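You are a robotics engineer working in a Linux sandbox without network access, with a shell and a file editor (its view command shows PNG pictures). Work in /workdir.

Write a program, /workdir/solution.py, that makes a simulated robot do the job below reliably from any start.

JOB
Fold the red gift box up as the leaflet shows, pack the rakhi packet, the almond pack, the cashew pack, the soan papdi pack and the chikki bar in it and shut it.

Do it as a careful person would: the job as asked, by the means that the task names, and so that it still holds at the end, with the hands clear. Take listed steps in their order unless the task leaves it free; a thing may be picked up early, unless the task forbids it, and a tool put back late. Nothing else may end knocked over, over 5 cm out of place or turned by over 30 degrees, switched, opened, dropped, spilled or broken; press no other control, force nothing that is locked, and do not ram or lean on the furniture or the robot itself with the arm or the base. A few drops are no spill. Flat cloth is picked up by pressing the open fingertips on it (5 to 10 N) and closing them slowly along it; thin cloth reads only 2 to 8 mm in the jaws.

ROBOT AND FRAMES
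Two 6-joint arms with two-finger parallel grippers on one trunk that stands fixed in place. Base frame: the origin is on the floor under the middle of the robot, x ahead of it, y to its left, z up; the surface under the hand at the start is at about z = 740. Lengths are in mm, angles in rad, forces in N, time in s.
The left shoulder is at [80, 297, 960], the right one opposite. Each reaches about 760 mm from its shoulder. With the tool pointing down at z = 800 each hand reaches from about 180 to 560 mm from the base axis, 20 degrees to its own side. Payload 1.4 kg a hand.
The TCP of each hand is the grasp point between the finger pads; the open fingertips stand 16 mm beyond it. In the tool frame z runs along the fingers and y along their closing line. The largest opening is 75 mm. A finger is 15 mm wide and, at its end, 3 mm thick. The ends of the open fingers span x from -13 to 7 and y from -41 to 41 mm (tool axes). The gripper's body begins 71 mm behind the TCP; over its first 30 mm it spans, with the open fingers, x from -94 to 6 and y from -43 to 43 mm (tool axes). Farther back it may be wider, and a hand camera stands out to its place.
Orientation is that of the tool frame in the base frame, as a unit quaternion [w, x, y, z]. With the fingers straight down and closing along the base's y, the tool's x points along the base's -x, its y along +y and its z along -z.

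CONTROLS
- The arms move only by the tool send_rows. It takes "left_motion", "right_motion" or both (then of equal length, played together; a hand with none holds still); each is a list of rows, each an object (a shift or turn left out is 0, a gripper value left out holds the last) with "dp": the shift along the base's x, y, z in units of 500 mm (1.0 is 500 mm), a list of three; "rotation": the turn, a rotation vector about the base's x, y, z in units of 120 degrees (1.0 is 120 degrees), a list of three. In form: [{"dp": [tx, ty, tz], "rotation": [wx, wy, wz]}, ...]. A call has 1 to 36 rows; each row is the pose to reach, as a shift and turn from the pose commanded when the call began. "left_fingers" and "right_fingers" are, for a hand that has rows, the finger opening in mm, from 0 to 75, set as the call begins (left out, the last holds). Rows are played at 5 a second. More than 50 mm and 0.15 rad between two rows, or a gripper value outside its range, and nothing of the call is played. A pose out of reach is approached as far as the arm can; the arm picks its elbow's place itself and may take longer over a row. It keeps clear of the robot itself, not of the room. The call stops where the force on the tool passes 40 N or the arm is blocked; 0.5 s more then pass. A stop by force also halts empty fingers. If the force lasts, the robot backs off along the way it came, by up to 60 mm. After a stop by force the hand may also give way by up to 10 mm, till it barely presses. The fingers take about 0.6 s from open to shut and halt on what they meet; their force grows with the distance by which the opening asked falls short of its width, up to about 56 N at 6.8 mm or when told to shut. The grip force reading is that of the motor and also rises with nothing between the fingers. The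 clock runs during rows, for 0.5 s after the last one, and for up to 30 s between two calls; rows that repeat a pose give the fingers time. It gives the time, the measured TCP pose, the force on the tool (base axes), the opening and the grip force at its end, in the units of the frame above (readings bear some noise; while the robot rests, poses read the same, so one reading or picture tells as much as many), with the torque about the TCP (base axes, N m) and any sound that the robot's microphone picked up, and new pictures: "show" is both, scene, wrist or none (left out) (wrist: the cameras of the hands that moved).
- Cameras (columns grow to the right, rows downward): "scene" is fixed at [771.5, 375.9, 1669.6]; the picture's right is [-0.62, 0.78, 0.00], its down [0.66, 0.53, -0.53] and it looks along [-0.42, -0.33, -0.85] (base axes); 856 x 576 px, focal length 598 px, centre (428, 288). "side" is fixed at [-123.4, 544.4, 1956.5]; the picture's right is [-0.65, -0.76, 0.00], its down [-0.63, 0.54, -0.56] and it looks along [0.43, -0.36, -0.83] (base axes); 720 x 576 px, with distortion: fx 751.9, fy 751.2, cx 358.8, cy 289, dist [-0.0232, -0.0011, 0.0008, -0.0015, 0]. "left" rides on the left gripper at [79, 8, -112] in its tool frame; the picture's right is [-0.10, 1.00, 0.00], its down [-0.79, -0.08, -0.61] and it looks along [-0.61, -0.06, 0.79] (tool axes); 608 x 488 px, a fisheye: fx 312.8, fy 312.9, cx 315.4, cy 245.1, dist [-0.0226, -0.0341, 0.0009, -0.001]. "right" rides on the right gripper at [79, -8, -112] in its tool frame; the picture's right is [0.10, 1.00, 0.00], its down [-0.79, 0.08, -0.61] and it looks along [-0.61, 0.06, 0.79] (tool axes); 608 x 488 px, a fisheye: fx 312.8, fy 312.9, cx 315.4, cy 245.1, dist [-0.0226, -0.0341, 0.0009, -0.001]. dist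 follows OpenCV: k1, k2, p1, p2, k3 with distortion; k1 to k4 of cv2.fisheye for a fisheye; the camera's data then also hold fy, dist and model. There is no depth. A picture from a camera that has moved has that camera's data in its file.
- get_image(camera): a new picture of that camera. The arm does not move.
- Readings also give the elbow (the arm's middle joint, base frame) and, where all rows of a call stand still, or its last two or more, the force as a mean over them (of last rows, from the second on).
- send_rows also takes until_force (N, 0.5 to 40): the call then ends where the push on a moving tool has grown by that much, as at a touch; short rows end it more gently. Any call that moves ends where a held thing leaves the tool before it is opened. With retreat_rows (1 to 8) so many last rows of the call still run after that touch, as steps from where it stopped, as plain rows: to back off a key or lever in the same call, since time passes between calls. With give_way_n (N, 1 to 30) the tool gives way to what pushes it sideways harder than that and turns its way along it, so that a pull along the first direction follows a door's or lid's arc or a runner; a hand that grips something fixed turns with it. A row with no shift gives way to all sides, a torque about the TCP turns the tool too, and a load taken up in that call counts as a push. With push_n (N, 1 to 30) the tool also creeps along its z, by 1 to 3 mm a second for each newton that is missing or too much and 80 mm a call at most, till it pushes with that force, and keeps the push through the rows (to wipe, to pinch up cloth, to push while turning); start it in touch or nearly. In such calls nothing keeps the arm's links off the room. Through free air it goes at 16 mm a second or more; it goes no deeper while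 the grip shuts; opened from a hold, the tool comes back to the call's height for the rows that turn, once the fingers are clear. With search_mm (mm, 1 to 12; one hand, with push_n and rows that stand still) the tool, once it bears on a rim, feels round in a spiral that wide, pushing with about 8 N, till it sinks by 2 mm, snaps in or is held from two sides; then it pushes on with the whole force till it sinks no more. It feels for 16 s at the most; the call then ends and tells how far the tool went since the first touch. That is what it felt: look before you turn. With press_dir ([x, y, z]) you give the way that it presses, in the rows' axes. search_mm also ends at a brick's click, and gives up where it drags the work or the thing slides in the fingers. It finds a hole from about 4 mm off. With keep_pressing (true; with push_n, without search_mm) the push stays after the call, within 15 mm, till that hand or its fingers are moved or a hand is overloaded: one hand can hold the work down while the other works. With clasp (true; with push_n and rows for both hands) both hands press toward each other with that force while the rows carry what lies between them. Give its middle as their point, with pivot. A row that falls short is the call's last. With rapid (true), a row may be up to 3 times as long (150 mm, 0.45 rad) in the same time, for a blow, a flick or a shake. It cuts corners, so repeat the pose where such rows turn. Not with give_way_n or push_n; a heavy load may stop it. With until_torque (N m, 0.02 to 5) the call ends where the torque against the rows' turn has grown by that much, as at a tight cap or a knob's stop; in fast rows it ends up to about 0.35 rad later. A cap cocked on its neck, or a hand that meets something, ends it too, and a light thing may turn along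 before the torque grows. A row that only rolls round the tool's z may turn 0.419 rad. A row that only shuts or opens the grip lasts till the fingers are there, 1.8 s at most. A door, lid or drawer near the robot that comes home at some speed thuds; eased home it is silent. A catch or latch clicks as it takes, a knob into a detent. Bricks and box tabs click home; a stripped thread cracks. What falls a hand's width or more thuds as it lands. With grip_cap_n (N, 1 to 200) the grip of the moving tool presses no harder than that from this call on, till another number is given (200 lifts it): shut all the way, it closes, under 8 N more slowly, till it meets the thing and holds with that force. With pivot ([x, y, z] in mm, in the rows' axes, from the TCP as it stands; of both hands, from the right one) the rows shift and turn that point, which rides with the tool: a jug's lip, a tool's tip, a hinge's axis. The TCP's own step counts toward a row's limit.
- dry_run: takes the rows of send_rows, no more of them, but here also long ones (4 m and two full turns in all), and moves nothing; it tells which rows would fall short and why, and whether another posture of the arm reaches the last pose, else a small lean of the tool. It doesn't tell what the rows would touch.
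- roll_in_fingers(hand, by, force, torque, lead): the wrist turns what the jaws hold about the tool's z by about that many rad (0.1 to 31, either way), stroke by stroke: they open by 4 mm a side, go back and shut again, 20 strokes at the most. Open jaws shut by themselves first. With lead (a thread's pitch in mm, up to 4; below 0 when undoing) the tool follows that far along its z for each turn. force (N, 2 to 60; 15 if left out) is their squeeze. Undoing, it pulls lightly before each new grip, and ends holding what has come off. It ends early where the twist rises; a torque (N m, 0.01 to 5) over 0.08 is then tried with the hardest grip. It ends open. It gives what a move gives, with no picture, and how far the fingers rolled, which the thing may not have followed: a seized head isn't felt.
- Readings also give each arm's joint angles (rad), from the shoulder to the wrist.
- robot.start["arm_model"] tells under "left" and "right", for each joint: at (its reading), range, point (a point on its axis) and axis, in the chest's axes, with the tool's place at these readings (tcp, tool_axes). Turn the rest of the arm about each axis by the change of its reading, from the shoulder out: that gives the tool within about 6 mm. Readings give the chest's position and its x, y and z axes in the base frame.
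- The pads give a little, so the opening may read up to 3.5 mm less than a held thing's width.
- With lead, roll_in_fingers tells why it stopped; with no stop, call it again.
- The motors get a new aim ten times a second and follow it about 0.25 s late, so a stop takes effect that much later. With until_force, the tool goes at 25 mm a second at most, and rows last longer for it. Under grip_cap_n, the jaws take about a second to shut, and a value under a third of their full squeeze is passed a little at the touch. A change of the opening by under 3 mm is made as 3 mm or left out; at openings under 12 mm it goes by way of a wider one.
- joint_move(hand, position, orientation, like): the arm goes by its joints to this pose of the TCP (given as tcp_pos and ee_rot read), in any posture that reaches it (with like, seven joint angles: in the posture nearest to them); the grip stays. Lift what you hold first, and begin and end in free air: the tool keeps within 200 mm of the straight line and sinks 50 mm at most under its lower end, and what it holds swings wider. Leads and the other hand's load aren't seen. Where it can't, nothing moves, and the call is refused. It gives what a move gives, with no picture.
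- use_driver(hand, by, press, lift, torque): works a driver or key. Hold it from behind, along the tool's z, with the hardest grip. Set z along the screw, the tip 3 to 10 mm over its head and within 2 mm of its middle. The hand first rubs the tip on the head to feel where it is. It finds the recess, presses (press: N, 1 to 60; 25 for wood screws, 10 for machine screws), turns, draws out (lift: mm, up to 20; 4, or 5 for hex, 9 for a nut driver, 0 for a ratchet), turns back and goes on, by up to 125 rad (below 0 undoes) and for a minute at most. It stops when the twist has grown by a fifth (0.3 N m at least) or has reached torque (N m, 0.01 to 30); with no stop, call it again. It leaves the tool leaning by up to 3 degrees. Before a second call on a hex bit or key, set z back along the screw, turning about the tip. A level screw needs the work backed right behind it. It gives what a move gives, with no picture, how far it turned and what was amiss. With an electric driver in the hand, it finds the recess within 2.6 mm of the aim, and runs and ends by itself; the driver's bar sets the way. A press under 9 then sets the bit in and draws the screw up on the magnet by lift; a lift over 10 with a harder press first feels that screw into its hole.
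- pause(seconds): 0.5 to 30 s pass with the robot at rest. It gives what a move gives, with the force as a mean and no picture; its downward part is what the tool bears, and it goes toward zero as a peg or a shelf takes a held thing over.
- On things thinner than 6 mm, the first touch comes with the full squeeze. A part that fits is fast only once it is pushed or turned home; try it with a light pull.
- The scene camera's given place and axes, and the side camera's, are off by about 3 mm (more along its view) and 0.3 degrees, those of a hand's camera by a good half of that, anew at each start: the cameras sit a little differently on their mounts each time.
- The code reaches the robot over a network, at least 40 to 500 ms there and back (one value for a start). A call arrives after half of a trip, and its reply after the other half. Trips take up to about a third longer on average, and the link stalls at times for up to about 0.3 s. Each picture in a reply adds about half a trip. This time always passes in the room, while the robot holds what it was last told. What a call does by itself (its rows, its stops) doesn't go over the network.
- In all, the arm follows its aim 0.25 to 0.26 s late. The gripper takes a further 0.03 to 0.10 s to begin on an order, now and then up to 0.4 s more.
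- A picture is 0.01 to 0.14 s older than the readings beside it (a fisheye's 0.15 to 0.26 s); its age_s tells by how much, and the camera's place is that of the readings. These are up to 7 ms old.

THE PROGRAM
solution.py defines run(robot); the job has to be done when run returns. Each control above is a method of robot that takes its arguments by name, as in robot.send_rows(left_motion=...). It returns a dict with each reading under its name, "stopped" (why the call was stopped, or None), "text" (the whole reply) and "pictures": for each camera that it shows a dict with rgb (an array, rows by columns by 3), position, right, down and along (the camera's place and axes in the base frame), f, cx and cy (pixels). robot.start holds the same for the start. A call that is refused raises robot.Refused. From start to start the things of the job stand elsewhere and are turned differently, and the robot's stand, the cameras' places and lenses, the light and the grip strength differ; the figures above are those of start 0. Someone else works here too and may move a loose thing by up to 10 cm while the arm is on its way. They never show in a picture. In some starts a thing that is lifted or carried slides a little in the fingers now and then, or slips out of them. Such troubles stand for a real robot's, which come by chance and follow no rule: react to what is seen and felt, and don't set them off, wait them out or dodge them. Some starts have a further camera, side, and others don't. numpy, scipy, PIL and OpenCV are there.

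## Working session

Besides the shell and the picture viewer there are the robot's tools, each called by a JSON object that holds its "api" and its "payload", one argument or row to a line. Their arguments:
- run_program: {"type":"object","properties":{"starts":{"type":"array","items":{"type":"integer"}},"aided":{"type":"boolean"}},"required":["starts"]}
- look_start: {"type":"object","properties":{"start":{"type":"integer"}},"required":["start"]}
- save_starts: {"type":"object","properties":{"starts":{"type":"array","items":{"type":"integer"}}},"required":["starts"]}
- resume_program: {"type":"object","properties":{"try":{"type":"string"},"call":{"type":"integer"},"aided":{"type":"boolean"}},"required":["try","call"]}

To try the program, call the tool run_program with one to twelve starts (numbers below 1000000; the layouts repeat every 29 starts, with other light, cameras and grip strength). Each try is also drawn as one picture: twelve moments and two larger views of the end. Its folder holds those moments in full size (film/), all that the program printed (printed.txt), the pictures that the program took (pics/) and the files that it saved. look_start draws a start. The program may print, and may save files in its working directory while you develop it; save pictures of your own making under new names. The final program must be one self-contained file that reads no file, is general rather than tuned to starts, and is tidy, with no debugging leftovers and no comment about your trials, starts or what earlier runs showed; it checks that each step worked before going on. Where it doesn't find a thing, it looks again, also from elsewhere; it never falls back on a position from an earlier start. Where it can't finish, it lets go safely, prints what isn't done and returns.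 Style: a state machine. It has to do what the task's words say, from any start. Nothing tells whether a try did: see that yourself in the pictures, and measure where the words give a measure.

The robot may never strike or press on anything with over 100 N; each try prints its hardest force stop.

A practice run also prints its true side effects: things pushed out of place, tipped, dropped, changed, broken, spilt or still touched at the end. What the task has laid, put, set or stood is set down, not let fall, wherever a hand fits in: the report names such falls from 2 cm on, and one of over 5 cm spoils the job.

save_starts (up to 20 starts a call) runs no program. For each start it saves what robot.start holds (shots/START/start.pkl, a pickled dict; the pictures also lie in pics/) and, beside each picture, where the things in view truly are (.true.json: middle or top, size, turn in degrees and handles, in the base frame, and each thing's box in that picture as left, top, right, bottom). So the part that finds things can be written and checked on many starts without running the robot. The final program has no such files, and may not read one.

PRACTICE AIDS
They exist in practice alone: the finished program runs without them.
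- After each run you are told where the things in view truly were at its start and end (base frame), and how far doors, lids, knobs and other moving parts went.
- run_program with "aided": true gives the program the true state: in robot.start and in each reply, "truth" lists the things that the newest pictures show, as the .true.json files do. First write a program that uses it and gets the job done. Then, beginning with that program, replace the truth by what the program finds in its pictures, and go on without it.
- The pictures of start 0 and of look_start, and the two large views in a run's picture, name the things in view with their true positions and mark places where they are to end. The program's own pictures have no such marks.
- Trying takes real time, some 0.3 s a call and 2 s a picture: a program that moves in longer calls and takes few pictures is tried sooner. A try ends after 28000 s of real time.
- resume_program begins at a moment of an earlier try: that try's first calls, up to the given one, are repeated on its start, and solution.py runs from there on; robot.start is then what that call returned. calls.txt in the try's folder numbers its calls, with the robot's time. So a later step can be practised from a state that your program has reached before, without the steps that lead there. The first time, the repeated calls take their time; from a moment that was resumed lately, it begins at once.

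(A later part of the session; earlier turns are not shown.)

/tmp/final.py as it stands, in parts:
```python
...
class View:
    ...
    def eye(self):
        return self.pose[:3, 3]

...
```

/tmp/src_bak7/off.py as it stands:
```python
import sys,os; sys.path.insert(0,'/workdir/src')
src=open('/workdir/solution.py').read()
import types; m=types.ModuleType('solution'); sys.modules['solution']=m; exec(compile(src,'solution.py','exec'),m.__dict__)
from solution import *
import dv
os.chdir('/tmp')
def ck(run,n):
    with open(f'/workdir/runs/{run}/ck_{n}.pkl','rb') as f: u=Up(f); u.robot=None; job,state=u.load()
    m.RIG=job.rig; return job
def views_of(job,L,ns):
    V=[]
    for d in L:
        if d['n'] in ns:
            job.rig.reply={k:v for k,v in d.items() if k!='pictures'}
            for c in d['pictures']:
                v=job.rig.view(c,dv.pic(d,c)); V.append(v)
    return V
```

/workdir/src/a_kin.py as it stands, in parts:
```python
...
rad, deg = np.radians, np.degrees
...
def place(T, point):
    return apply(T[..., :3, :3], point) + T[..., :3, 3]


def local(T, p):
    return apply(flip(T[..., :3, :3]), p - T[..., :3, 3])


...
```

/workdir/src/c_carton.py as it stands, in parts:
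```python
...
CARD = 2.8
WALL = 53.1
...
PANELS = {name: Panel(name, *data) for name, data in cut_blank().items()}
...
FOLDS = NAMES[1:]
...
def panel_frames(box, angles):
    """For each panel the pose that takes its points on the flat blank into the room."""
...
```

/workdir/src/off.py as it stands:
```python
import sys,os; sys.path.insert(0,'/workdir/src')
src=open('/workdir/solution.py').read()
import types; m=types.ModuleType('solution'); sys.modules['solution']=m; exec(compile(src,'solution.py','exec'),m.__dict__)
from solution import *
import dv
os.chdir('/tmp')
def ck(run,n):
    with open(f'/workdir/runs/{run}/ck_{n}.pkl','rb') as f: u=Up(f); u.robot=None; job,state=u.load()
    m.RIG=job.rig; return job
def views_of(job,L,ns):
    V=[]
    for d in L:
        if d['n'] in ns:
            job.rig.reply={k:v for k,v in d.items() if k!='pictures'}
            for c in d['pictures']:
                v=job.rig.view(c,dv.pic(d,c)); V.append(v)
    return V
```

```bash
cd /workdir; grep "  \(stop\|free\|ajar\|push\|in\|deeper\|out\|light\|home\) \|SECOND\|CK\|TROUB" runs/081_start1021/out.txt | cut -c1-190 | head -40
```

```text
418 CK SHUT [381.  52.] -178 front=88 top=89 inner=90 back=55 lid=44 flap=59 side+=89 fore+=90 aft+=90 wing+=94 side-=89 fore-=90 aft-=87 wing-=94
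430   stop [ 3.4  1.1 40. ] aim [ 3.   0.  39.9] w 0.0 g 41.7 F [1. 0. 0.] tr 5 0.02 front=90 top=81 inner=98 [382.0, 56.0, 741.0] -177.0 
432   ajar [-93.8  -2.2  90.2] aim [-97.2  -0.   98.2] w 0.0 g 45.4 F [ 3. -4.  1.] tr 5 0.01 back=89 lid=68 flap=45 wing+=94 wing-=95 [381.0, 59.0, 741.0] -177.0 
434   push [-21.3   0.4  95.6] aim [-21.   -0.   93.9] w 0.0 g 42.0 F [3. 0. 1.] tr 8 0.03 front=90 top=81 inner=98 side+=89 [381.0, 51.0, 741.0] -177.0 
434   push [-91.8  -3.2  89.8] aim [-95.7  -0.5  98.2] w 0.0 g 45.9 F [ 1. -2.  1.] tr 5 0.01 back=86 lid=74 flap=75 wing+=93 wing-=95 [381.0, 51.0, 741.0] -177.0 
435   in [-18.3  -1.4  72.7] aim [-14.   -0.   68.9] w 0.0 g 41.2 F [0. 1. 0.] tr 5 0.02 front=90 top=81 inner=98 side+=89 [382.0, 49.0, 741.0] -177.0 
435   in [-99.4  -2.3  68.8] aim [-104.4   -0.    76.8] w 0.0 g 45.2 F [ 2. -2.  0.] tr 6 0.01 back=88 lid=84 flap=58 wing+=93 wing-=95 [382.0, 49.0, 741.0] -177.0 
436   out [-99.6  -2.2  68.9] aim [-104.4   -0.    76.8] w 0.0 g 44.9 F [ 2. -2.  1.] tr 6 0.00 back=88 lid=84 flap=58 wing+=93 wing-=95 [382.0, 49.0, 741.0] -177.0 
437   light [-103.1   -2.5   58.2] aim [-107.1   -0.    54.4] w 0.0 g 45.0 F [ 3. -1.  7.] tr 28 0.05 back=90 lid=86 flap=34 wing+=93 wing-=95 [382.0, 49.0, 741.0] -177.0 
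439   free [ 28.3  -0.7 116.3] aim [ 29.4  -0.2 116.3] w 0.0 g 45.2 F [-0.  3. -1.] tr 6 0.01 back=52 lid=52 flap=45 wing+=93 wing-=95 [382.0, 48.0, 741.0] -177.0 
446 CK SHUT [381.  45.] -177 front=88 top=89 inner=90 back=54 lid=49 flap=48 side+=89 fore+=90 aft+=90 wing+=93 side-=89 fore-=90 aft-=87 wing-=94
460   stop [ 4.6  0.7 41.1] aim [ 3.   0.  39.9] w 0.0 g 45.0 F [-0. -0.  0.] tr 6 0.02 front=90 top=81 inner=98 [382.0, 48.0, 741.0] -177.0 
462   ajar [-93.7  -3.   89.3] aim [-97.2  -0.   98.2] w 0.0 g 45.1 F [ 2. -3.  0.] tr 4 0.01 back=89 lid=68 flap=45 wing+=93 wing-=95 [382.0, 52.0, 741.0] -177.0 
464   push [-22.2   0.4  89.6] aim [-21.   -0.   86.9] w 0.0 g 45.6 F [2. 0. 1.] tr 8 0.03 front=90 top=81 inner=98 side+=89 [382.0, 43.0, 741.0] -177.0 
464   push [-90.4  -4.4  89.1] aim [-94.4  -1.3  98.2] w 0.0 g 45.5 F [ 2. -2.  1.] tr 4 0.01 back=86 lid=74 flap=79 wing+=93 wing-=95 [382.0, 43.0, 741.0] -177.0 
465   in [-19.5  -0.8  73.6] aim [-14.   -0.   68.9] w 0.0 g 45.7 F [-0.  0.  1.] tr 5 0.02 front=90 top=81 inner=98 side+=89 [382.0, 42.0, 741.0] -177.0 
465   in [-98.9  -3.2  68.2] aim [-104.4   -0.    76.8] w 0.0 g 44.9 F [ 1. -2.  1.] tr 6 0.00 back=89 lid=83 flap=58 wing+=93 wing-=95 [382.0, 42.0, 741.0] -177.0 
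466   out [-99.   -3.1  68.2] aim [-104.4   -0.    76.8] w 0.0 g 45.6 F [ 1. -2.  1.] tr 6 0.00 back=89 lid=83 flap=58 wing+=93 wing-=95 [382.0, 42.0, 741.0] -177.0 
467   light [-101.1   -3.2   58. ] aim [-107.1   -0.    54.4] w 0.0 g 45.5 F [ 1. -0.  7.] tr 27 0.04 back=90 lid=86 flap=34 wing+=93 wing-=95 [382.0, 42.0, 741.0] -177.0 
469   free [ 26.9   1.5 115.2] aim [ 27.5   2.6 116.3] w 0.0 g 45.7 F [ 1. -1. -1.] tr 7 0.01 back=52 lid=52 flap=45 wing+=93 wing-=95 [382.0, 41.0, 741.0] -177.0 
476 CK SHUT [381.  38.] -177 front=88 top=89 inner=90 back=50 lid=55 flap=39 side+=89 fore+=90 aft+=90 wing+=93 side-=89 fore-=90 aft-=87 wing-=95
489   stop [ 2.4 -1.4 40.9] aim [ 3.   0.  39.9] w 0.0 g 44.8 F [ 1. -0.  2.] tr 7 0.02 front=90 top=81 inner=98 [382.0, 41.0, 741.0] -177.0 
491   ajar [-93.9  -2.3  89.7] aim [-97.2  -0.   98.2] w 0.0 g 41.7 F [ 2. -1. -1.] tr 4 0.01 back=89 lid=69 flap=45 wing+=93 wing-=95 [382.0, 48.0, 741.0] -177.0 
493   push [-24.5  -1.8  90.6] aim [-21.   -0.   86.9] w 0.0 g 44.9 F [2. 2. 1.] tr 8 0.03 front=90 top=81 inner=98 side+=89 [383.0, 36.0, 741.0] -177.0 
493   push [-91.8  -1.7  89.4] aim [-95.4   0.8  98.2] w 0.0 g 41.3 F [ 2. -1. -1.] tr 4 0.01 back=86 lid=75 flap=72 wing+=93 wing-=95 [383.0, 36.0, 741.0] -177.0 
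494   in [-21.7  -2.4  73.1] aim [-14.   -0.   68.9] w 0.0 g 44.9 F [-1. -0.  1.] tr 5 0.01 front=90 top=81 inner=98 side+=89 [383.0, 35.0, 741.0] -177.0 
494   in [-99.9  -1.8  67.1] aim [-104.4   -0.    76.8] w 0.0 g 41.7 F [1. 0. 1.] tr 7 0.01 back=88 lid=85 flap=56 wing+=93 wing-=95 [383.0, 35.0, 741.0] -177.0 
495   out [-99.9  -1.9  67.1] aim [-104.4   -0.    76.8] w 0.0 g 41.9 F [ 2. -1.  2.] tr 7 0.01 back=88 lid=85 flap=56 wing+=93 wing-=95 [383.0, 35.0, 741.0] -177.0 
496   light [-102.8   -1.7   58.7] aim [-107.1   -0.    54.4] w 0.0 g 41.6 F [ 2. -0.  7.] tr 28 0.05 back=90 lid=86 flap=33 wing+=93 wing-=95 [383.0, 35.0, 741.0] -177.0 
498   free [ 31.1   0.6 112.1] aim [ 31.2   1.6 113.6] w 0.0 g 41.5 F [-0.  0. -0.] tr 8 0.01 back=52 lid=53 flap=45 wing+=93 wing-=94 [383.0, 34.0, 741.0] -177.0 
505 CK SHUT [382.  29.] -177 front=88 top=89 inner=90 back=52 lid=54 flap=38 side+=89 fore+=90 aft+=90 wing+=93 side-=89 fore-=90 aft-=87 wing-=95
519   stop [ 3.6  0.6 40.5] aim [ 3.   0.  39.9] w 0.0 g 43.4 F [0. 1. 2.] tr 6 0.01 front=90 top=81 inner=98 [383.0, 34.0, 741.0] -177.0 
521   ajar [-93.7  -2.   88.4] aim [-97.2  -0.   98.2] w 0.0 g 45.5 F [ 2. -3.  1.] tr 3 0.01 back=89 lid=68 flap=45 wing+=93 wing-=94 [383.0, 37.0, 741.0] -177.0 
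523   push [-23.   -1.3  98.8] aim [-21.   -0.   94.9] w 0.0 g 43.8 F [2. 0. 1.] tr 7 0.03 front=90 top=81 inner=98 side+=89 [383.0, 27.0, 741.0] -177.0 
523   push [-93.1  -2.4  88.1] aim [-97.2  -0.   98.2] w 0.0 g 45.2 F [ 1. -2.  1.] tr 4 0.01 back=86 lid=74 flap=64 wing+=93 wing-=94 [383.0, 27.0, 741.0] -177.0 
524   in [-17.8  -1.3  70.9] aim [-14.   -0.   68.9] w 0.0 g 43.7 F [ 0. -1. -0.] tr 4 0.02 front=90 top=81 inner=98 side+=89 [383.0, 25.0, 741.0] -177.0 
524   in [-100.3   -1.2   68.4] aim [-104.4   -0.    76.8] w 0.0 g 44.9 F [1. 0. 1.] tr 8 0.02 back=87 lid=84 flap=58 wing+=93 wing-=94 [383.0, 25.0, 741.0] -177.0 
525   out [-100.3   -1.3   68.1] aim [-104.4   -0.    76.8] w 0.0 g 45.1 F [ 1. -2.  1.] tr 7 0.02 back=87 lid=85 flap=58 wing+=93 wing-=94 [383.0, 25.0, 741.0] -177.0 
526   light [-103.9   -1.    57.8] aim [-107.1   -0.    54.4] w 0.0 g 45.1 F [ 2. -2.  7.] tr 27 0.05 back=90 lid=86 flap=34 wing+=93 wing-=94 [383.0, 25.0, 741.0] -177.0 
528   free [ 27.6  -0.8 114.9] aim [ 27.5  -1.9 115. ] w 0.0 g 45.4 F [-1.  2. -1.] tr 6 0.01 back=52 lid=53 flap=45 wing+=93 wing-=94 [383.0, 25.0, 741.0] -177.0 
```

```bash
cd /workdir/src; cat > /tmp/t4.py <<'EOF'
from off import *
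for tot in (150,153,156,160,168):
    print(tot,end=': ')
    for fl in (45,60,80,100,120,140):
        A=dict.fromkeys(FOLDS,np.pi/2); A.update(back=rad(89),lid=rad(tot-89),flap=rad(fl))
        F=panel_frames(np.eye(4),A); H=PANELS['front'].crease; T=F['flap']@PANELS['flap'].crease
        if fl==45: print('crease',local(H,T[:3,3])[[0,2]].round(),end=' ')
        print(fl,local(H,place(T,(PANELS['flap'].length,0,0)))[[0,2]].round(),end=' ')
    print()
print(PANELS['flap'].length,PANELS['lid'].length,WALL,CARD)
EOF
./pp /tmp/t4.py; grep -n "def crease_moment" -B6 -A12 c_carton.py
```

```text
150: crease [-33. 136.] 45 [ 11. 124.] 60 [  6. 114.] 80 [ -4. 102.] 100 [-17.  94.] 120 [-33.  91.] 140 [-48.  94.] 
153: crease [-29. 128.] 45 [ 14. 115.] 60 [  9. 104.] 80 [-2. 93.] 100 [-15.  86.] 120 [-31.  84.] 140 [-46.  87.] 
156: crease [-25. 121.] 45 [ 17. 105.] 60 [11. 94.] 80 [ 0. 84.] 100 [-14.  77.] 120 [-30.  76.] 140 [-45.  80.] 
160: crease [-21. 110.] 45 [20. 91.] 60 [14. 81.] 80 [ 2. 71.] 100 [-13.  66.] 120 [-28.  66.] 140 [-43.  71.] 
168: crease [-14.  88.] 45 [23. 64.] 60 [16. 55.] 80 [ 2. 47.] 100 [-13.  43.] 120 [-28.  46.] 140 [-42.  53.] 
44.900000000000034 163.2 53.1 2.8
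114-
115-def rest_angle(folded):
116-    """Where a crease springs back to after it has been folded that far."""
117-    return 0.58 * np.maximum(folded - rad(12), 0)
118-
119-
120:def crease_moment(name, angle, rest):
121-    """What it takes (N mm) to hold a crease at an angle; a side bears on its ears when it is folded far over."""
122-    width = 2 * abs(PANELS[name].crease[:3, 1]) @ PANELS[name].half
123-    strain = np.clip(angle - np.maximum(rest, rest_angle(angle)), 0, None) + rad(7)
124-    return width * strain + ("side" in name) * 1750 * np.clip(angle - rad(136), 0, rad(24))
125-
126-
127-def panel_boxes(frames, names):
128-    """The panels as boxes: pose and half size."""
129-    return [(frames[name] @ frame(PANELS[name].middle), PANELS[name].half) for name in names]
130-
131-
```

```bash
cd /workdir/src; ls -la; wc -l *.py; cat b.sh; ls /workdir/runs | tail -20
```

```text
total 280
drwxr-xr-x 2 agent agent  4096 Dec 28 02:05 .
drwxr-xr-x 9 agent agent  4096 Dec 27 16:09 ..
-rw-r--r-- 1 agent agent  6506 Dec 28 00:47 a_kin.py
-rwxr-xr-x 1 agent agent   345 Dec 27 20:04 b.sh
-rw-r--r-- 1 agent agent  3869 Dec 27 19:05 b_cam.py
-rwxr-xr-x 1 agent agent   201 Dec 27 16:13 build.sh
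-rw-r--r-- 1 agent agent  5977 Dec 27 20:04 c_carton.py
-rw-r--r-- 1 agent agent  8957 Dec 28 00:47 d_track.py
-rwxr-xr-x 1 agent agent   166 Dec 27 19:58 dg.sh
-rw-r--r-- 1 agent agent  1795 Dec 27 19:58 digest.py
-rw-r--r-- 1 agent agent   647 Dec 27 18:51 dr.py
-rw-r--r-- 1 agent agent  2648 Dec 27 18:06 dv.py
-rw-r--r-- 1 agent agent 19356 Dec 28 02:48 e_arms.py
-rw-r--r-- 1 agent agent   245 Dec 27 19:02 ed.py
-rw-r--r-- 1 agent agent  7369 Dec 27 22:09 f_plan.py
-rw-r--r-- 1 agent agent  1561 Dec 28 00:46 fin.py
-rw-r--r-- 1 agent agent  1024 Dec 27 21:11 fl.py
-rw-r--r-- 1 agent agent 13647 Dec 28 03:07 g_steps.py
-rw-r--r-- 1 agent agent 15774 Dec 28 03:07 h_fold.py
-rw-r--r-- 1 agent agent 12723 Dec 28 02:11 i_pack.py
-rw-r--r-- 1 agent agent 16577 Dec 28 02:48 j_see.py
-rw-r--r-- 1 agent agent 15328 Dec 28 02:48 k_job.py
-rwxr-xr-x 1 agent agent   176 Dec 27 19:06 m.sh
-rwxr-xr-x 1 agent agent   335 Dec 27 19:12 ma.sh
-rw-r--r-- 1 agent agent  1644 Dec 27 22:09 map.py
-rw-r--r-- 1 agent agent  3402 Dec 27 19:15 mock.py
-rwxr-xr-x 1 agent agent   133 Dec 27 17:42 o.sh
-rw-r--r-- 1 agent agent   662 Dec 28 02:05 off.py
-rwxr-xr-x 1 agent agent    61 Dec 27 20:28 pp
-rw-r--r-- 1 agent agent   387 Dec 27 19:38 sh.py
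-rw-r--r-- 1 agent agent   540 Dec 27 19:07 st.py
-rw-r--r-- 1 agent agent  1257 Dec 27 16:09 t1.py
-rw-r--r-- 1 agent agent   714 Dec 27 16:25 t2.py
-rw-r--r-- 1 agent agent   803 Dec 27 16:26 t3.py
-rw-r--r-- 1 agent agent  1781 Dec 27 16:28 t4.py
-rw-r--r-- 1 agent agent  1286 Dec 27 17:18 t5.py
-rw-r--r-- 1 agent agent  1620 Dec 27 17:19 t6.py
-rw-r--r-- 1 agent agent   900 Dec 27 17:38 t7.py
-rw-r--r-- 1 agent agent  1061 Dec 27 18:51 t8.py
-rw-r--r-- 1 agent agent  1221 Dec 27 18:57 t9.py
-rw-r--r-- 1 agent agent  2687 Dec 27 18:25 x1.py
-rw-r--r-- 1 agent agent   701 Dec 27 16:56 x2.py
-rw-r--r-- 1 agent agent   502 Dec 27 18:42 x3.py
-rw-r--r-- 1 agent agent  5277 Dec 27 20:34 x_dev.py
   191 a_kin.py
    85 b_cam.py
   131 c_carton.py
   186 d_track.py
    18 digest.py
    18 dr.py
    43 dv.py
   393 e_arms.py
     6 ed.py
   158 f_plan.py
    24 fin.py
    15 fl.py
   243 g_steps.py
   281 h_fold.py
   236 i_pack.py
   292 j_see.py
   346 k_job.py
    21 map.py
    45 mock.py
    17 off.py
     4 sh.py
    10 st.py
    22 t1.py
    14 t2.py
    15 t3.py
    31 t4.py
    21 t5.py
    22 t6.py
    15 t7.py
    14 t8.py
    21 t9.py
    40 x1.py
    11 x2.py
    11 x3.py
    70 x_dev.py
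  3070 total
#!/bin/bash
# ./b.sh UNTIL [run:call ...]     (R = recoveries allowed)
cd /workdir/src; u=$1; shift; { echo -n "FROMS={"; for a in "$@"; do r=${a%:*}; c=${a#*:}; ls ../runs/$r/ck_$c.pkl >&2; echo -n "'${r##*start}':('$r','$c'),"; done; echo "}"; } > /tmp/cfg.py; echo "UNTIL='$u'; STOP_RECOVER=${R:-3}" >> /tmp/cfg.py; ./build.sh /tmp/cfg.py $X
073_start1000
074_start1009
075_start1009
076_start1009
077_start1009
078_start1010
078_start1011
078_start1012
078_start1013
078_start1014
078_start1015
078_start1016
078_start1017
078_start1018
078_start1019
078_start1020
078_start1021
079_start1021
080_start1020
081_start1021
```

```bash
cd /workdir/src; cat k_job.py
```

```text
from j_see import *  #DEV
# ---------------------------------------------------------------- the job


class State(Enum):
    SURVEY = auto()
    CLEAR = auto()
    CENTRE = auto()
    SIDES = auto()
    EARS = auto()
    FRONT = auto()
    LOCK = auto()
    FLAPS = auto()
    BACK = auto()
    PACK = auto()
    SHUT = auto()
    WITHDRAW = auto()
    RELOCATE = auto()
    RECOVER = auto()
    END = auto()


# The stages of the work in their order: what each achieves, and the creases that it may bend.
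STAGES = {
    State.SIDES: ("folding the sides up", family("side+") + family("side-")),
    State.EARS: ("folding the ears in", family("side+") + family("side-")),
    State.FRONT: ("folding the front wall", family("front")),
    State.LOCK: ("locking the front wall", family("front")),
    State.FLAPS: ("folding the wings and the flap", ["wing+", "wing-", "flap"]),
    State.BACK: ("folding the back wall", LID),
    State.PACK: ("packing", []),
    State.SHUT: ("shutting the lid", ["back", "lid"]),
}
HOME_SHIFTS = list(product((0, -12, 12), (0, -25, 25, 55), (0, -3, 3)))  # x, y (mm) and heading (degrees)


class GiveUp(Exception):
    """A step has failed too often."""


class Job:
    """The state machine. Each pass through a stage does one step; CLEAR and CENTRE make room before every step."""

    def __init__(self, robot):
        self.rig = Rig(robot)
        self.tracker, self.finder = self.rig.tracker, Finder(self.rig)
        self.folder, self.packer = Folder(self.rig), Packer(self.rig, self.finder)
        self.stage, self.tries = State.SIDES, Counter()
        self.home_shift, self.reached, self.awkward = HOME_SHIFTS[0], np.eye(4), None

    def run(self, state=State.SURVEY):
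        handlers = {State.SURVEY: self.survey, State.CLEAR: self.clear, State.CENTRE: self.centre,
                    State.SIDES: self.sides, State.EARS: self.ears, State.FRONT: self.front, State.LOCK: self.lock,
                    State.FLAPS: self.flaps, State.BACK: self.back, State.PACK: self.pack, State.SHUT: self.shut,
                    State.RELOCATE: self.relocate, State.RECOVER: self.recover, State.WITHDRAW: self.withdraw}
        while state is not State.END:
            try:
                state = passing(self, state)  #DEV
                state = handlers[state]()
            except OutOfReach as trouble:
                log("OUT OF REACH", trouble)  #DEV
                self.awkward, state = trouble.step, State.RELOCATE
            except GiveUp as reason:
                log("GIVE UP", reason)  #DEV
                print("Giving up:", reason)
                state = State.WITHDRAW
            except Exception as trouble:  # whatever else spoils a step: Trouble, a refused call, a shape not foreseen
                log("TROUBLE", trouble, "" if isinstance(trouble, Trouble) else "CRASH " + __import__("traceback").format_exc())  #DEV
                print("Trouble:", trouble)
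                state = State.RECOVER

    def attempt(self, what, limit):
        self.tries[what] += 1
        if self.tries[what] > limit:
            raise GiveUp(f"could not {what}")

    def advance(self):
        self.stage = State(self.stage.value + 1)
        if self.stage is State.FLAPS:
            self.home_shift = HOME_SHIFTS[0]
        return self.stage if self.stage is State.WITHDRAW else State.CLEAR

    def angle(self, name):
        return deg(self.tracker.angles[name])

    def near_and_far(self, kind):
        """The two sides or wings, the one next to the robot first."""
        return [kind + sign for sign in ("+-" if self.tracker.box[0, 0] < 0 else "-+")]

    def inspect(self, *creases):
        """Checks the result of a step in the hand's last picture and those of the fixed cameras."""
        views = self.rig.views[-1:] + self.rig.snap()
        self.finder.check_folds(views, creases)
        for _ in range(2):
            if agreement(views) < 0.85:  # the carton may have slid, or a loose panel have been bent
                log("SECOND LOOK", round(agreement(views), 2))  #DEV
                self.finder.find_carton(views)
                self.finder.check_folds(views, [*creases, "wing+", "wing-", "flap"])
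        if agreement(views) < 0.66:
            raise Trouble("the carton does not look as expected")
        self.finder.check_packs(views)
        return State.CLEAR

    def home(self):
        """Where the hands can do the next step.

        For a near panel to be pried up, its crease lies on the table, and its edge either well on it or well beyond it.
        """
        edge, way = self.rig.table_edge, np.sign(-self.tracker.box[1, 1])
        side, wing = self.near_and_far("side")[0], self.near_and_far("wing")[0]
        if self.angle(side) < 70 or (self.stage is State.FLAPS and not self.lifted(wing, wing)):
            x = max(400, edge + (174 if edge < 256 else 114))
        else:
            x = max(388, edge + 62)
        y, (dx, dy, turn) = 22 if self.stage.value < State.FLAPS.value else 50, self.home_shift
        return level_poses(np.array([x + dx, way * (y + dy), TABLE, np.pi * (way > 0) + way * rad(2 + turn)]))

    def at_home(self):
        """Whether the carton is close to its home, or has not strayed far since it was."""
        distance, turn = apart(self.tracker.box, self.home())
        leeway = 28 if np.allclose(self.reached, self.home()) else 7 + self.tries["slide the carton within reach"]
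        return max(distance, 190 * turn) < leeway

    def keep_out(self, spare=0):
        """Boxes that cover the carton's way home, and the room that the fingers need round it there."""
        way = blend(self.home(), self.tracker.box, np.linspace(0, 1, 7), np.zeros(3))
        if self.at_home():
            way = way[-1:]
        return [(T, half + (14 if i else 24) + spare) for i, box in enumerate(way)
                for T, half in panel_boxes(panel_frames(box, self.tracker.angles), NAMES)]

    def unpacked(self):
        return [name for name in SIZES if name not in self.rig.packs or self.rig.packs[name].seat is None]

    def look_everywhere(self):
        self.tries["look"] += 1
        return self.finder.look_around(LOOKOUTS[self.tries["look"] % 2 == 0])

    def survey(self):
        self.attempt("find the box", 3)
        views = self.rig.views[-4:] + self.look_everywhere()
        self.finder.find_carton(views)
        if agreement(views) < 0.66 or sum(view.found for view in views) < 200:
            return State.SURVEY
        self.rig.tracking = True
        self.finder.find_leaflet(views)
        self.finder.learn_white(views)
        self.finder.find_table(views)
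        self.finder.find_packs(views, list(SIZES))
        return State.CLEAR

    def clear(self):
        """Finds the packs that have gone missing, and moves those aside that lie in the way."""
        missing = [name for name in SIZES if name not in self.rig.packs and self.tries["find " + name] < 4]
        if missing:
            self.tries.update("find " + name for name in missing)
            self.finder.find_packs(self.look_everywhere(), missing)
            return State.CLEAR
        keep_out = self.keep_out()
        packs = [pack for pack in self.rig.loose_packs() if pack.gap(pack.pose, keep_out) < 0.01]
        if not packs:
            return State.CENTRE
        pack = min(packs, key=lambda pack: (self.tries[f"move the {pack.name} aside"], -abs(pack.pose[1, 3])))
        self.attempt(f"move the {pack.name} aside", 12)
        self.packer.put_aside(pack, self.keep_out(10))
        return State.CLEAR

    def centre(self):
        """Slides the carton to where the hands can work on it."""
        if self.at_home():
            self.reached, self.tries["slide the carton within reach"] = self.home(), 0
            return self.stage
        self.attempt("slide the carton within reach", 12)
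        self.reached = np.eye(4)
        distance, turn = apart(self.tracker.box, self.home())
        walled = max(self.angle("side+"), self.angle("side-")) > 55
        for part in np.array([1, 0.6, 0.3]) / max(distance / 110, turn / rad(24), 1):
            target = blend(self.tracker.box, self.home(), np.array([part]), np.zeros(3))[0]
            try:
                (self.folder.drag if walled else self.folder.slide)(target)
                return self.inspect()
            except OutOfReach:
                continue
        raise Trouble("the hands cannot get at the carton to slide it")

    def relocate(self):
        """Chooses a new home for the carton, where the hands can do the step that was out of their reach."""
        self.attempt("find a place to " + self.awkward.title, 5)
        before, scores = self.tracker.snapshot(), {}
        for self.home_shift in HOME_SHIFTS:
            self.tracker.restore(before)
            home = self.home()
            self.tracker.x[POSE] = *home[:2, 3], heading_of(home)
            pair = self.folder.choose(self.awkward)
            cost = norm(np.divide(self.home_shift, (60, 90, 15))) + self.tries[self.awkward.title, self.home_shift]
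            scores[self.home_shift] = (pair[0].score if pair else -9) - cost
        self.tracker.restore(before)
        self.home_shift, self.reached = max(scores, key=scores.get), np.eye(4)
        self.tries[self.awkward.title, self.home_shift] += 1
        log("relocate", self.home_shift, round(scores[self.home_shift], 2))  #DEV
        return State.CLEAR

    def lifted(self, name, hinge):
        """Whether a fingerpad can get under the edge. A second prying weakens the inner wall's crease, so that less
        will do there at first."""
        return self.folder.edge(name, hinge)[2] > (3 if name == "inner" and not self.tries["fold the front"] else 4.5)

    def pry(self, name):
        self.attempt(f"pry up the {name}", 7)
        self.folder.pry(name)
        self.rig.verify()
        return State.CLEAR

    def bend(self, name, hinge, last):
        """Pries a panel's edge off the table or, if it is clear of it, carries it round the hinge to that angle."""
        if not self.lifted(name, hinge):
            return self.pry(name)
        self.attempt(f"fold the {hinge}", 5)
        self.folder.fold(name, hinge, rad(last))
        return self.inspect(*family(hinge))

    def sides(self):
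        sides, wing = self.near_and_far("side"), self.near_and_far("wing")[0]
        for name, hinge in ("inner", "front"), (wing, wing):  # later on, the hand has no room or no support for this
            if self.angle(sides[0]) < 70 and not self.lifted(name, hinge):
                return self.pry(name)
        for name in sides:
            if self.angle(name) < 70:
                return self.bend(name, name, 163)
        return self.advance()

    def ears(self):
        sides = self.near_and_far("side")[::-1]
        for side in sides:
            for name in family(side)[1:]:
                if self.angle(name) < 70:
                    self.attempt(f"fold the ear {name}", 4)
                    self.folder.fold_ear(name)
                    return self.inspect(name)
        for side in sides:
            if abs(self.angle(side) - 90) > 2.5 + 3 * self.tries[f"straighten the {side}"]:
                self.attempt(f"straighten the {side}", 4)
                self.folder.straighten(side, rad(91))
                self.rig.verify()
                return State.CLEAR
        return self.advance()

    def tucked(self):
        return min(self.angle("front"), (self.angle("top") + self.angle("inner")) / 2) > 72

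    def front(self):
        if self.tucked():
            return self.advance()
        if self.angle("front") < 20:
            return self.bend("inner", "front", 80)
        self.attempt("tuck in the front", 4)
        self.folder.tuck()
        return self.inspect("front", "top", "inner")

    def lock(self):
        if not self.tucked():
            self.stage, self.rig.clicks = State.FRONT, 0
            return State.CLEAR
        if self.rig.clicks >= 2:
            return self.advance()
        self.attempt("click the tabs home", 5)
        if self.tries["click the tabs home"] > 1:
            self.folder.straighten("front", np.pi / 2, push=14)
        self.folder.click()
        return self.inspect("front", "top", "inner")

    def flaps(self):
        for name in self.near_and_far("wing"):
            if self.angle(name) < 80:
                return self.bend(name, name, 171)
        if self.angle("flap") < 66:  # creased any further, the flap would not bear on the front wall and hold the lid
            return self.bend("flap", "flap", 142 + 3 * self.tries["fold the flap"])
        return self.advance()

    def back(self):
        if self.angle("back") + self.angle("lid") > 8:
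            self.folder.require(shut_step(self.tracker.angles))  # the carton is slid while it is still empty
            return self.advance()
        self.attempt("fold the back wall up", 4)
        self.folder.lift_lid()
        return self.inspect("back")

    def pack(self):
        for name in self.unpacked():
            if name in self.rig.packs and self.tries["pack " + name] < 14:
                self.tries["pack " + name] += 1
                pack = self.rig.packs[name]
                pair = self.packer.choose_carry(pack, "box", self.packer.berths(pack))
                if pair:
                    self.packer.carry(pack, *pair)
                else:
                    self.packer.put_aside(pack, self.keep_out(10))
                return State.CLEAR
        return self.advance()

    def shut(self):
        if self.angle("back") + self.angle("lid") > 174:
            return self.advance()
        self.attempt("shut the lid", 5)
        if self.tries["shut the lid"] > 1:  # the flap may have been bent
            self.tracker.assume_fold("flap", self.tracker.angles["flap"] - rad(15), rad(16))
            self.look_everywhere()
        self.folder.shut()
        for arm in self.rig.arms:
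            arm.park()
        self.rig.snap("left")
        return self.inspect(*["back", "lid", "flap"] * 2)

    def free_hands(self):
        """Lets go and withdraws both hands; one may have to make way before the other can."""
        for action in Arm.release, Arm.park:
            for arm in self.rig.arms * 2:
                with suppress(Exception):
                    action(arm)

    def recover(self):
        """Frees the hands, and finds the carton, its folds and the packs anew."""
        self.attempt("recover", 14)
        self.free_hands()
        if not self.rig.tracking:
            return State.SURVEY
        self.tracker.loosen(3, rad(2))
        views = self.look_everywhere()
        if agreement(views) < 0.75:
            self.finder.find_carton(views)
        self.finder.check_folds(views, STAGES[self.stage][1] * 2)
        if agreement(views) < 0.66:
            return State.RECOVER
        self.finder.find_packs(views, self.unpacked())
        return State.CLEAR

    def withdraw(self):
        self.free_hands()
        undone = [what for stage, (what, _) in STAGES.items() if stage.value >= self.stage.value and what != "packing"]
        undone += ["packing the " + name for name in self.unpacked()]
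        print("Not done: " + ", ".join(undone) if undone else "The box is folded, packed and shut.")
        return State.END


#FIN def run(robot):
#FIN     Job(robot).run()
```

```bash
cd /workdir/src; cat g_steps.py
```

```text
from f_plan import *  #DEV
# ---------------------------------------------------------------- ways to work the card
# A crease's frame has x toward the panel's free edge as it lies flat, y along the crease and z up.

ALONG = {"side": (-58, 0, 58), "wing": (-22, 22), "flap": (-50, 0, 50), "inner": (-18, 18)}
TILTS = rad([-24, -12, 0, 12, 24])
LID, LID_RAISED, LID_AJAR = family("back"), rad(75), rad(156)


def stance(lean, side, tilt=0.0):
    """Tool axes that close across a crease, leaning out over it and tilted along it."""
    z = np.array([-np.sin(lean), 0, -np.cos(lean)])
    y = side * np.array([-np.cos(lean), 0, np.sin(lean)])
    return np.c_[np.cross(y, z), y, z] @ about(Y, tilt)


def radial(a):
    return np.stack([np.cos(a), 0 * a, np.sin(a)], -1)


def some(rows, count):
    return rows[np.linspace(0, len(rows) - 1, count).round().astype(int)]


def holding(hinge, swept):
    """The other hand's step while that crease is bent."""
    if hinge == "front":
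        return hold_step([(x, y, 0) for x in (-35, 0, 35) for y in (25, 50)], 20, swept)
    if hinge == "flap":
        return hold_step([(x, y, 0) for x in (-35, 0, 35) for y in (-20, 30, 60)], 20, swept)
    s = np.sign(PANELS[hinge].crease[0, 3])
    rows, force = ((-62, 0, 62), 24) if "side" in hinge else ((175, 215, 250, 280), 18)
    return hold_step([(-s * x, y, abs(x - 20) / 100) for x in (-25, 5, 35) for y in rows], force, swept)


def pry_step(name):
    length = PANELS[name].length
    level = np.arcsin(CARD / (length + 10))
    keys = [((6, 0, 45), level), ((6, 0, 0), level), ((-18, 0, 42), -0.7)]
    ways = []
    for side, tilt, along in product((1, -1), TILTS, ALONG[name.rstrip("+-")]):
        outer = lowest_corner(stance(0, side, tilt), -side * (length + 19) / 2)
        edge = np.array([length, along, -CARD / 2])
        poses = [frame(edge + by, stance(lean, side, tilt), outer) for by, lean in keys]
        ways.append(Way(poses, outer, abs(along) / 300 + 4 * abs(tilt), side=side, tilt=tilt, level=level))
    return Step("pry up the " + name, name, ways, length + 19, family(name), force=20, support=-length - 6)


def sweep(edge, hinge, rest, last, lean):
    """The fingertip's way and push that carry an edge round a crease, from where it rests up to the angle last."""
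    first, radius = np.arctan2(edge[2], edge[0]), norm(edge)
    a = np.linspace(first, first + last - rest, int((last - rest) * radius / (5 if radius < 80 else 10)) + 2)
    depth = np.minimum(max(edge[2] + CARD / 2, 4) + 8 * (a - first), 16 if radius > 80 or "wing" in hinge else 12.5)
    points = radius * radial(a) - depth[:, None] * radial(np.maximum(a, np.pi / 2 - lean))
    turning = crease_moment(hinge, a - first + rest, rest) / (radius - np.minimum(depth, 12.5))
    grip = np.clip(2 - (a + lean - rad(10)) / rad(35), 0, 1) * (4 if radius < 80 else 2.5)
    return points, turning[:, None] * radial(a + np.pi / 2) - grip[:, None] * radial(a)


def fold_states(angles, hinge, last):
    """The carton's frames as a crease is bent up to that angle; a side that is folded far over splays its ears."""
    states = []
    for angle in np.r_[np.linspace(rad(40), min(last, rad(135)), 4), rad([147, 154, 158] if last > rad(150) else [])]:
        splay = -rad(np.interp(deg(angle), [136, 147, 154, 158], [0, 28, 50, 66]))
        ears = dict.fromkeys(family(hinge)[1:], splay) if "side" in hinge else {}
        states.append(panel_frames(np.eye(4), {**angles, hinge: angle, **ears}))
    return states


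def fold_step(name, hinge, edge, angles, last):
    ways, leans = [], rad([10, 6, 1])
    for lean in leans:
        points = sweep(edge, hinge, angles[hinge], last, lean)[0]
        points = np.vstack([points[0] + (8, 0, 50), points[0] + X * 12, some(points, 6)])
        for side, tilt, along in product((1, -1), rad([-30, -15, 0, 15, 30]), ALONG[name.rstrip("+-")]):
            R = stance(lean, side, tilt)
            tip = lowest_corner(R, -side * 37.5)
            cost = abs(along) / 200 + abs(tilt) / 2 + 6 * (leans[0] - lean)
            ways.append(Way(frame(points + Y * along, R, tip), tip, cost, R=R, along=along, lean=lean))
    states = fold_states(angles, hinge, last)
    holder = holding(hinge, [box for frames in states for box in panel_boxes(frames, family(hinge))])
    into_crease = np.linalg.inv(states[0][PANELS[hinge].parent] @ PANELS[hinge].crease)
    ears = [(into_crease @ T, half) for frames in states[4:] for T, half in panel_boxes(frames, family(hinge)[1:])]
    return Step("fold the " + hinge, hinge, ways, 75, family(hinge), holder, swept=ears)


def ear_sweep(name, angle, headings, lean, tilt):
    """The tool's poses, its working point and its push round an ear's crease, in the box's frame."""
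    s, e = np.sign(PANELS[name].crease[:2, 3])
    a = np.linspace(angle - rad(17), rad(160), int((rad(177) - angle) / rad(10)) + 2)
    turns = np.linspace(*headings, len(a))
    points = 44 * np.c_[-np.sin(a), np.cos(a), 0 * a]
    face = np.array([np.cos(turns[0]), np.sin(turns[0]), 0])
    points[0] += face * max(60 * np.sin(turns[0] - angle) + 13 - points[0] @ face, 0)  # the whole finger clears the ear
    points = (points + (103, 83.3, 11)) * (s, e, 1)
    turns = (s < 0) * np.pi + s * e * turns
    tip = np.array([6, -s * e * 37.5, 16])
    pushes = np.c_[-s * np.cos(a), -e * np.sin(a), 0 * a] * np.clip(0.3 + (a - angle) / 2.5, 0, 1.4)[:, None]
    return frame(points, about(Z, turns) @ stance(lean, s * e, tilt), tip), tip, pushes


def ear_step(name, angle):
    ways = []
    for first, last, tilt, lean in product(rad([-35, -18, 0, 8]), rad([-8, 0, 20, 40]), rad([0, 14, 28]), rad([10, 1])):
        poses, tip, _ = ear_sweep(name, angle, (first, last), lean, tilt)
        keys = [shifted(poses[0], Z * 62), *some(poses, 6), shifted(poses[max(len(poses) - 10, 0)], Z * 62)]
        ways.append(Way(keys, tip, abs(first - min(angle, 0)) + abs(last - 0.45) + abs(tilt - 0.2) + (lean < 0.1) / 2,
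                        style=((first, last), lean, tilt)))
    spots = [(x, y, 0) for x in (-40, 0, 40) for y in ((40, 115, 170) if "fore" in name else (-40, -110))]
    return Step("fold the ear " + name, "box", ways, 75, [name] + family(PANELS[name].parent), hold_step(spots, 16))


def pinch_step(name, angle, alongs, height):
    """Closing the fingers on a standing panel, so that it stands at that angle."""
    ways = []
    for side, tilt, along in product((1, -1), TILTS, alongs):
        R = stance(np.pi / 2 - angle, side, tilt)
        tip, point = lowest_corner(R), height * radial(np.array(angle)) + Y * along
        ways.append(Way(frame([point + Z * (68 - height), point], R, tip), tip, abs(tilt) + abs(along) / 200))
    return Step("pinch the " + name, name, ways, 56, [name])


def slide_step(move):
    """Sliding the flat blank under the fingertips of both hands; move is its new pose in its present frame."""
    path = blend(np.eye(4), move, np.linspace(0, 1, 3), np.zeros(3))
    first, second = ([(x, y, (abs(x) + abs(y - rows[0])) / 150) for x in (-60, 0, 60) for y in rows]
                     for rows in ((-60, -115, -5), (215, 165, 110, 270)))
    step = hold_step(first, 8, path=path)
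    step.title, step.helper = "slide the blank", hold_step(second, 8, path=path)
    return step


def drag_step(angles, move):
    """Sliding the carton by a standing side."""
    ways, path = [], blend(np.eye(4), move, np.linspace(0, 1, 4), np.zeros(3))
    for name in [name for name in ("side+", "side-") if angles[name] > rad(55)]:
        crease = panel_frames(np.eye(4), angles)["floor"] @ PANELS[name].crease
        for way in pinch_step(name, max(angles[name], rad(84)), (-30, 0, 30), 12).ways:
            hover, pinch = crease @ way.poses
            ways.append(Way([hover, *(path @ pinch), path[-1] @ hover], way.tip, way.cost, name=name))
    return Step("slide the carton", "box", ways, 56, NAMES)


def tuck_sweep(angles):
    """The way and push of a fingertip that take the front strip up and over, in the front crease's frame.

    The fingertip starts low on the inner wall and slides toward its edge, so that the wall top's crease gives first.
    """
    front, top, inner = (angles[name] for name in family("front"))
    last = max(rad(192), np.pi / 2 + top + inner)
    turns = np.linspace(front + top + inner, last, int((last - front - top - inner) / rad(7)) + 2)
    crease = WALL * radial(np.minimum(turns - top - inner, np.pi / 2)) + TOP * radial(turns - inner)
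    depth = np.interp(turns, rad([120, 175]), [28, 13])[:, None]
    points = crease + PANELS["inner"].length * radial(turns) - depth * radial(np.maximum(turns, rad(85)))
    return points, np.interp(turns, rad([100, 130, 180]), [1.5, 3, 3.2])[:, None] * radial(turns + np.pi / 2)


def tuck_step(angles):
    points = tuck_sweep(angles)[0]
    clear = points[0] - 18 * radial(np.array(max(sum(angles[name] for name in family("front")) + np.pi / 2, np.pi)))
    keys, ways = np.vstack([clear + Z * 45, clear, some(points, 5)]), []
    for side, tilt in product((1, -1), TILTS):
        R = stance(rad(14), side, tilt)
        tip = lowest_corner(R, side * 26)
        astride = frame([(-40, 0, 15), (-32, 0, 85)], stance(-rad(2), side, tilt), tip)
        ways.append(Way([*frame(keys, R, tip), *astride], tip, abs(tilt), R=R, side=side, tilt=tilt))
    holder = hold_step([(x, y, 0) for x in (-20, 0, 20) for y in (45, 58, 70)], 18)
    return Step("tuck in the front", "front", ways, 52, family("front") + ["fore+", "fore-"], holder)


def click_step():
    """Pressing on the top of the front wall with the shut fingers."""
    ways = []
    for side, tilt, along in product((1, -1), TILTS, (-25, 0, 25)):
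        R = stance(0, side, tilt)
        tip = lowest_corner(R)
        poses = frame([(-4, along, WALL + 14), (-4, along, WALL + 2)], R, tip)
        ways.append(Way(poses, tip, abs(tilt) + abs(along) / 100))
    return Step("click the tabs home", "front", ways, 0, family("front") + ["fore+", "fore-"], force=27)


def lid_states(angles, totals):
    """The carton's frames as the lid is pushed up through those angles to the table; the back wall goes first."""
    states, now = [], angles["back"] + angles["lid"]
    for total in totals:
        back = min(angles["back"] + 0.88 * (total - now), rad(89))
        states.append(panel_frames(np.eye(4), {**angles, "back": back, "lid": total - back}))
    return states


def hold_under_lid(states):
    swept = [box for frames in states for box in panel_boxes(frames, LID)]
    return hold_step([(x, y, 0) for x in (-30, 0, 30) for y in (-15, -40)], 14, swept)


def lift_step(angles):
    """Raising the lid by one of its standing wings, which pivots a little between the fingers."""
    totals = np.linspace(angles["back"] + angles["lid"], LID_RAISED, 9)
    states, ways = lid_states(angles, totals), []
    for name, s in (("wing+", 1), ("wing-", -1)):
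        creases = np.array([frames["lid"] @ PANELS[name].crease for frames in states])
        for way in pinch_step(name, angles[name], (s * 15,), 22).ways:
            poses = creases @ way.poses[1]
            slip = about(Y, -0.5 * (totals - totals[0]) * np.sign(poses[0, 0, 1]))
            poses = frame(place(poses, way.tip), poses[:, :3, :3] @ slip, way.tip)
            if poses[0, 1, 0] > 0:  # the fingers' broad side faces away from the flap
                ways.append(Way([creases[0] @ way.poses[0], *poses], way.tip, abs(poses[0, 1, 2] + 0.2)))
    return Step("fold the back wall up", "box", ways, 40, ["lid", "wing+", "wing-"], hold_under_lid(states))


def shut_step(angles):
    """Pushing the lid over from behind with the tips of the shut fingers."""
    now, ways = min(angles["back"] + angles["lid"], LID_AJAR - rad(8)), []
    totals = np.r_[np.linspace(now, LID_AJAR, int((LID_AJAR - now) / rad(8)) + 2), rad([160, 163, 168, 173, 180])]
    states = lid_states(angles, totals)
    lids = np.array([frames["lid"] @ PANELS["back"].crease for frames in states])
    turn = PANELS["back"].crease[:3, :3]
    pushes = np.interp(totals, rad([15, 100, 165]), [0, 1.3, 2.3])[:, None] * radial(totals + np.pi / 2) @ turn.T
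    depth = np.interp(totals, rad([60, 125]), [20, 55])  # sliding down the upright lid keeps the tray on the table
    if angles["lid"] > rad(25):  # sprung open again: the back wall must be pushed home first, or the wings jam
        depth[:-6] = 150
        pushes[:-6] -= 2.5 * Y
    for lean, side, tilt, along in product(rad([40, 28]), (1, -1), TILTS, (-30, 0, 30)):
        R = turn @ stance(lean, side, tilt)
        tip = lowest_corner(R, side * 3)
        rim = np.maximum(totals, np.pi / 2 - lean + rad(10))
        points = place(lids, (216, along, -CARD / 2)) - depth[:, None] * radial(rim) @ turn.T
        points[:, 2] = np.maximum(points[:, 2], 6)
        clear = points[0] + Y * 22
        cost = abs(tilt) + abs(along) / 100 + (lean < 0.6) * (now < 0.8)
        ways.append(Way(frame([clear - 45 * R[:, 2], clear, *points], R, tip), tip, cost, pushes=pushes))
    return Step("shut the lid", "box", ways, 0, LID, guide_step())


def guide_step():
    """The shut fingers stand before the front wall as a stop, and then push the flap in behind that wall."""
    ways, points = [], np.array([(22, 62), (3, 40), (24, 56), (22, 104), (-21, 95), (-14, 69), (26, 86)])
    for side, tilt, along in product((1, -1), TILTS, (-30, 0, 30)):
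        R = stance(rad(36), side, tilt)
        tip = lowest_corner(R, side * 3)
        ways.append(Way(frame(np.insert(points, 1, along, 1), R, tip), tip, abs(tilt) + abs(along) / 100))
    return Step("guide the flap", "front", ways, 0, family("front") + ["fore+", "fore-"])
```

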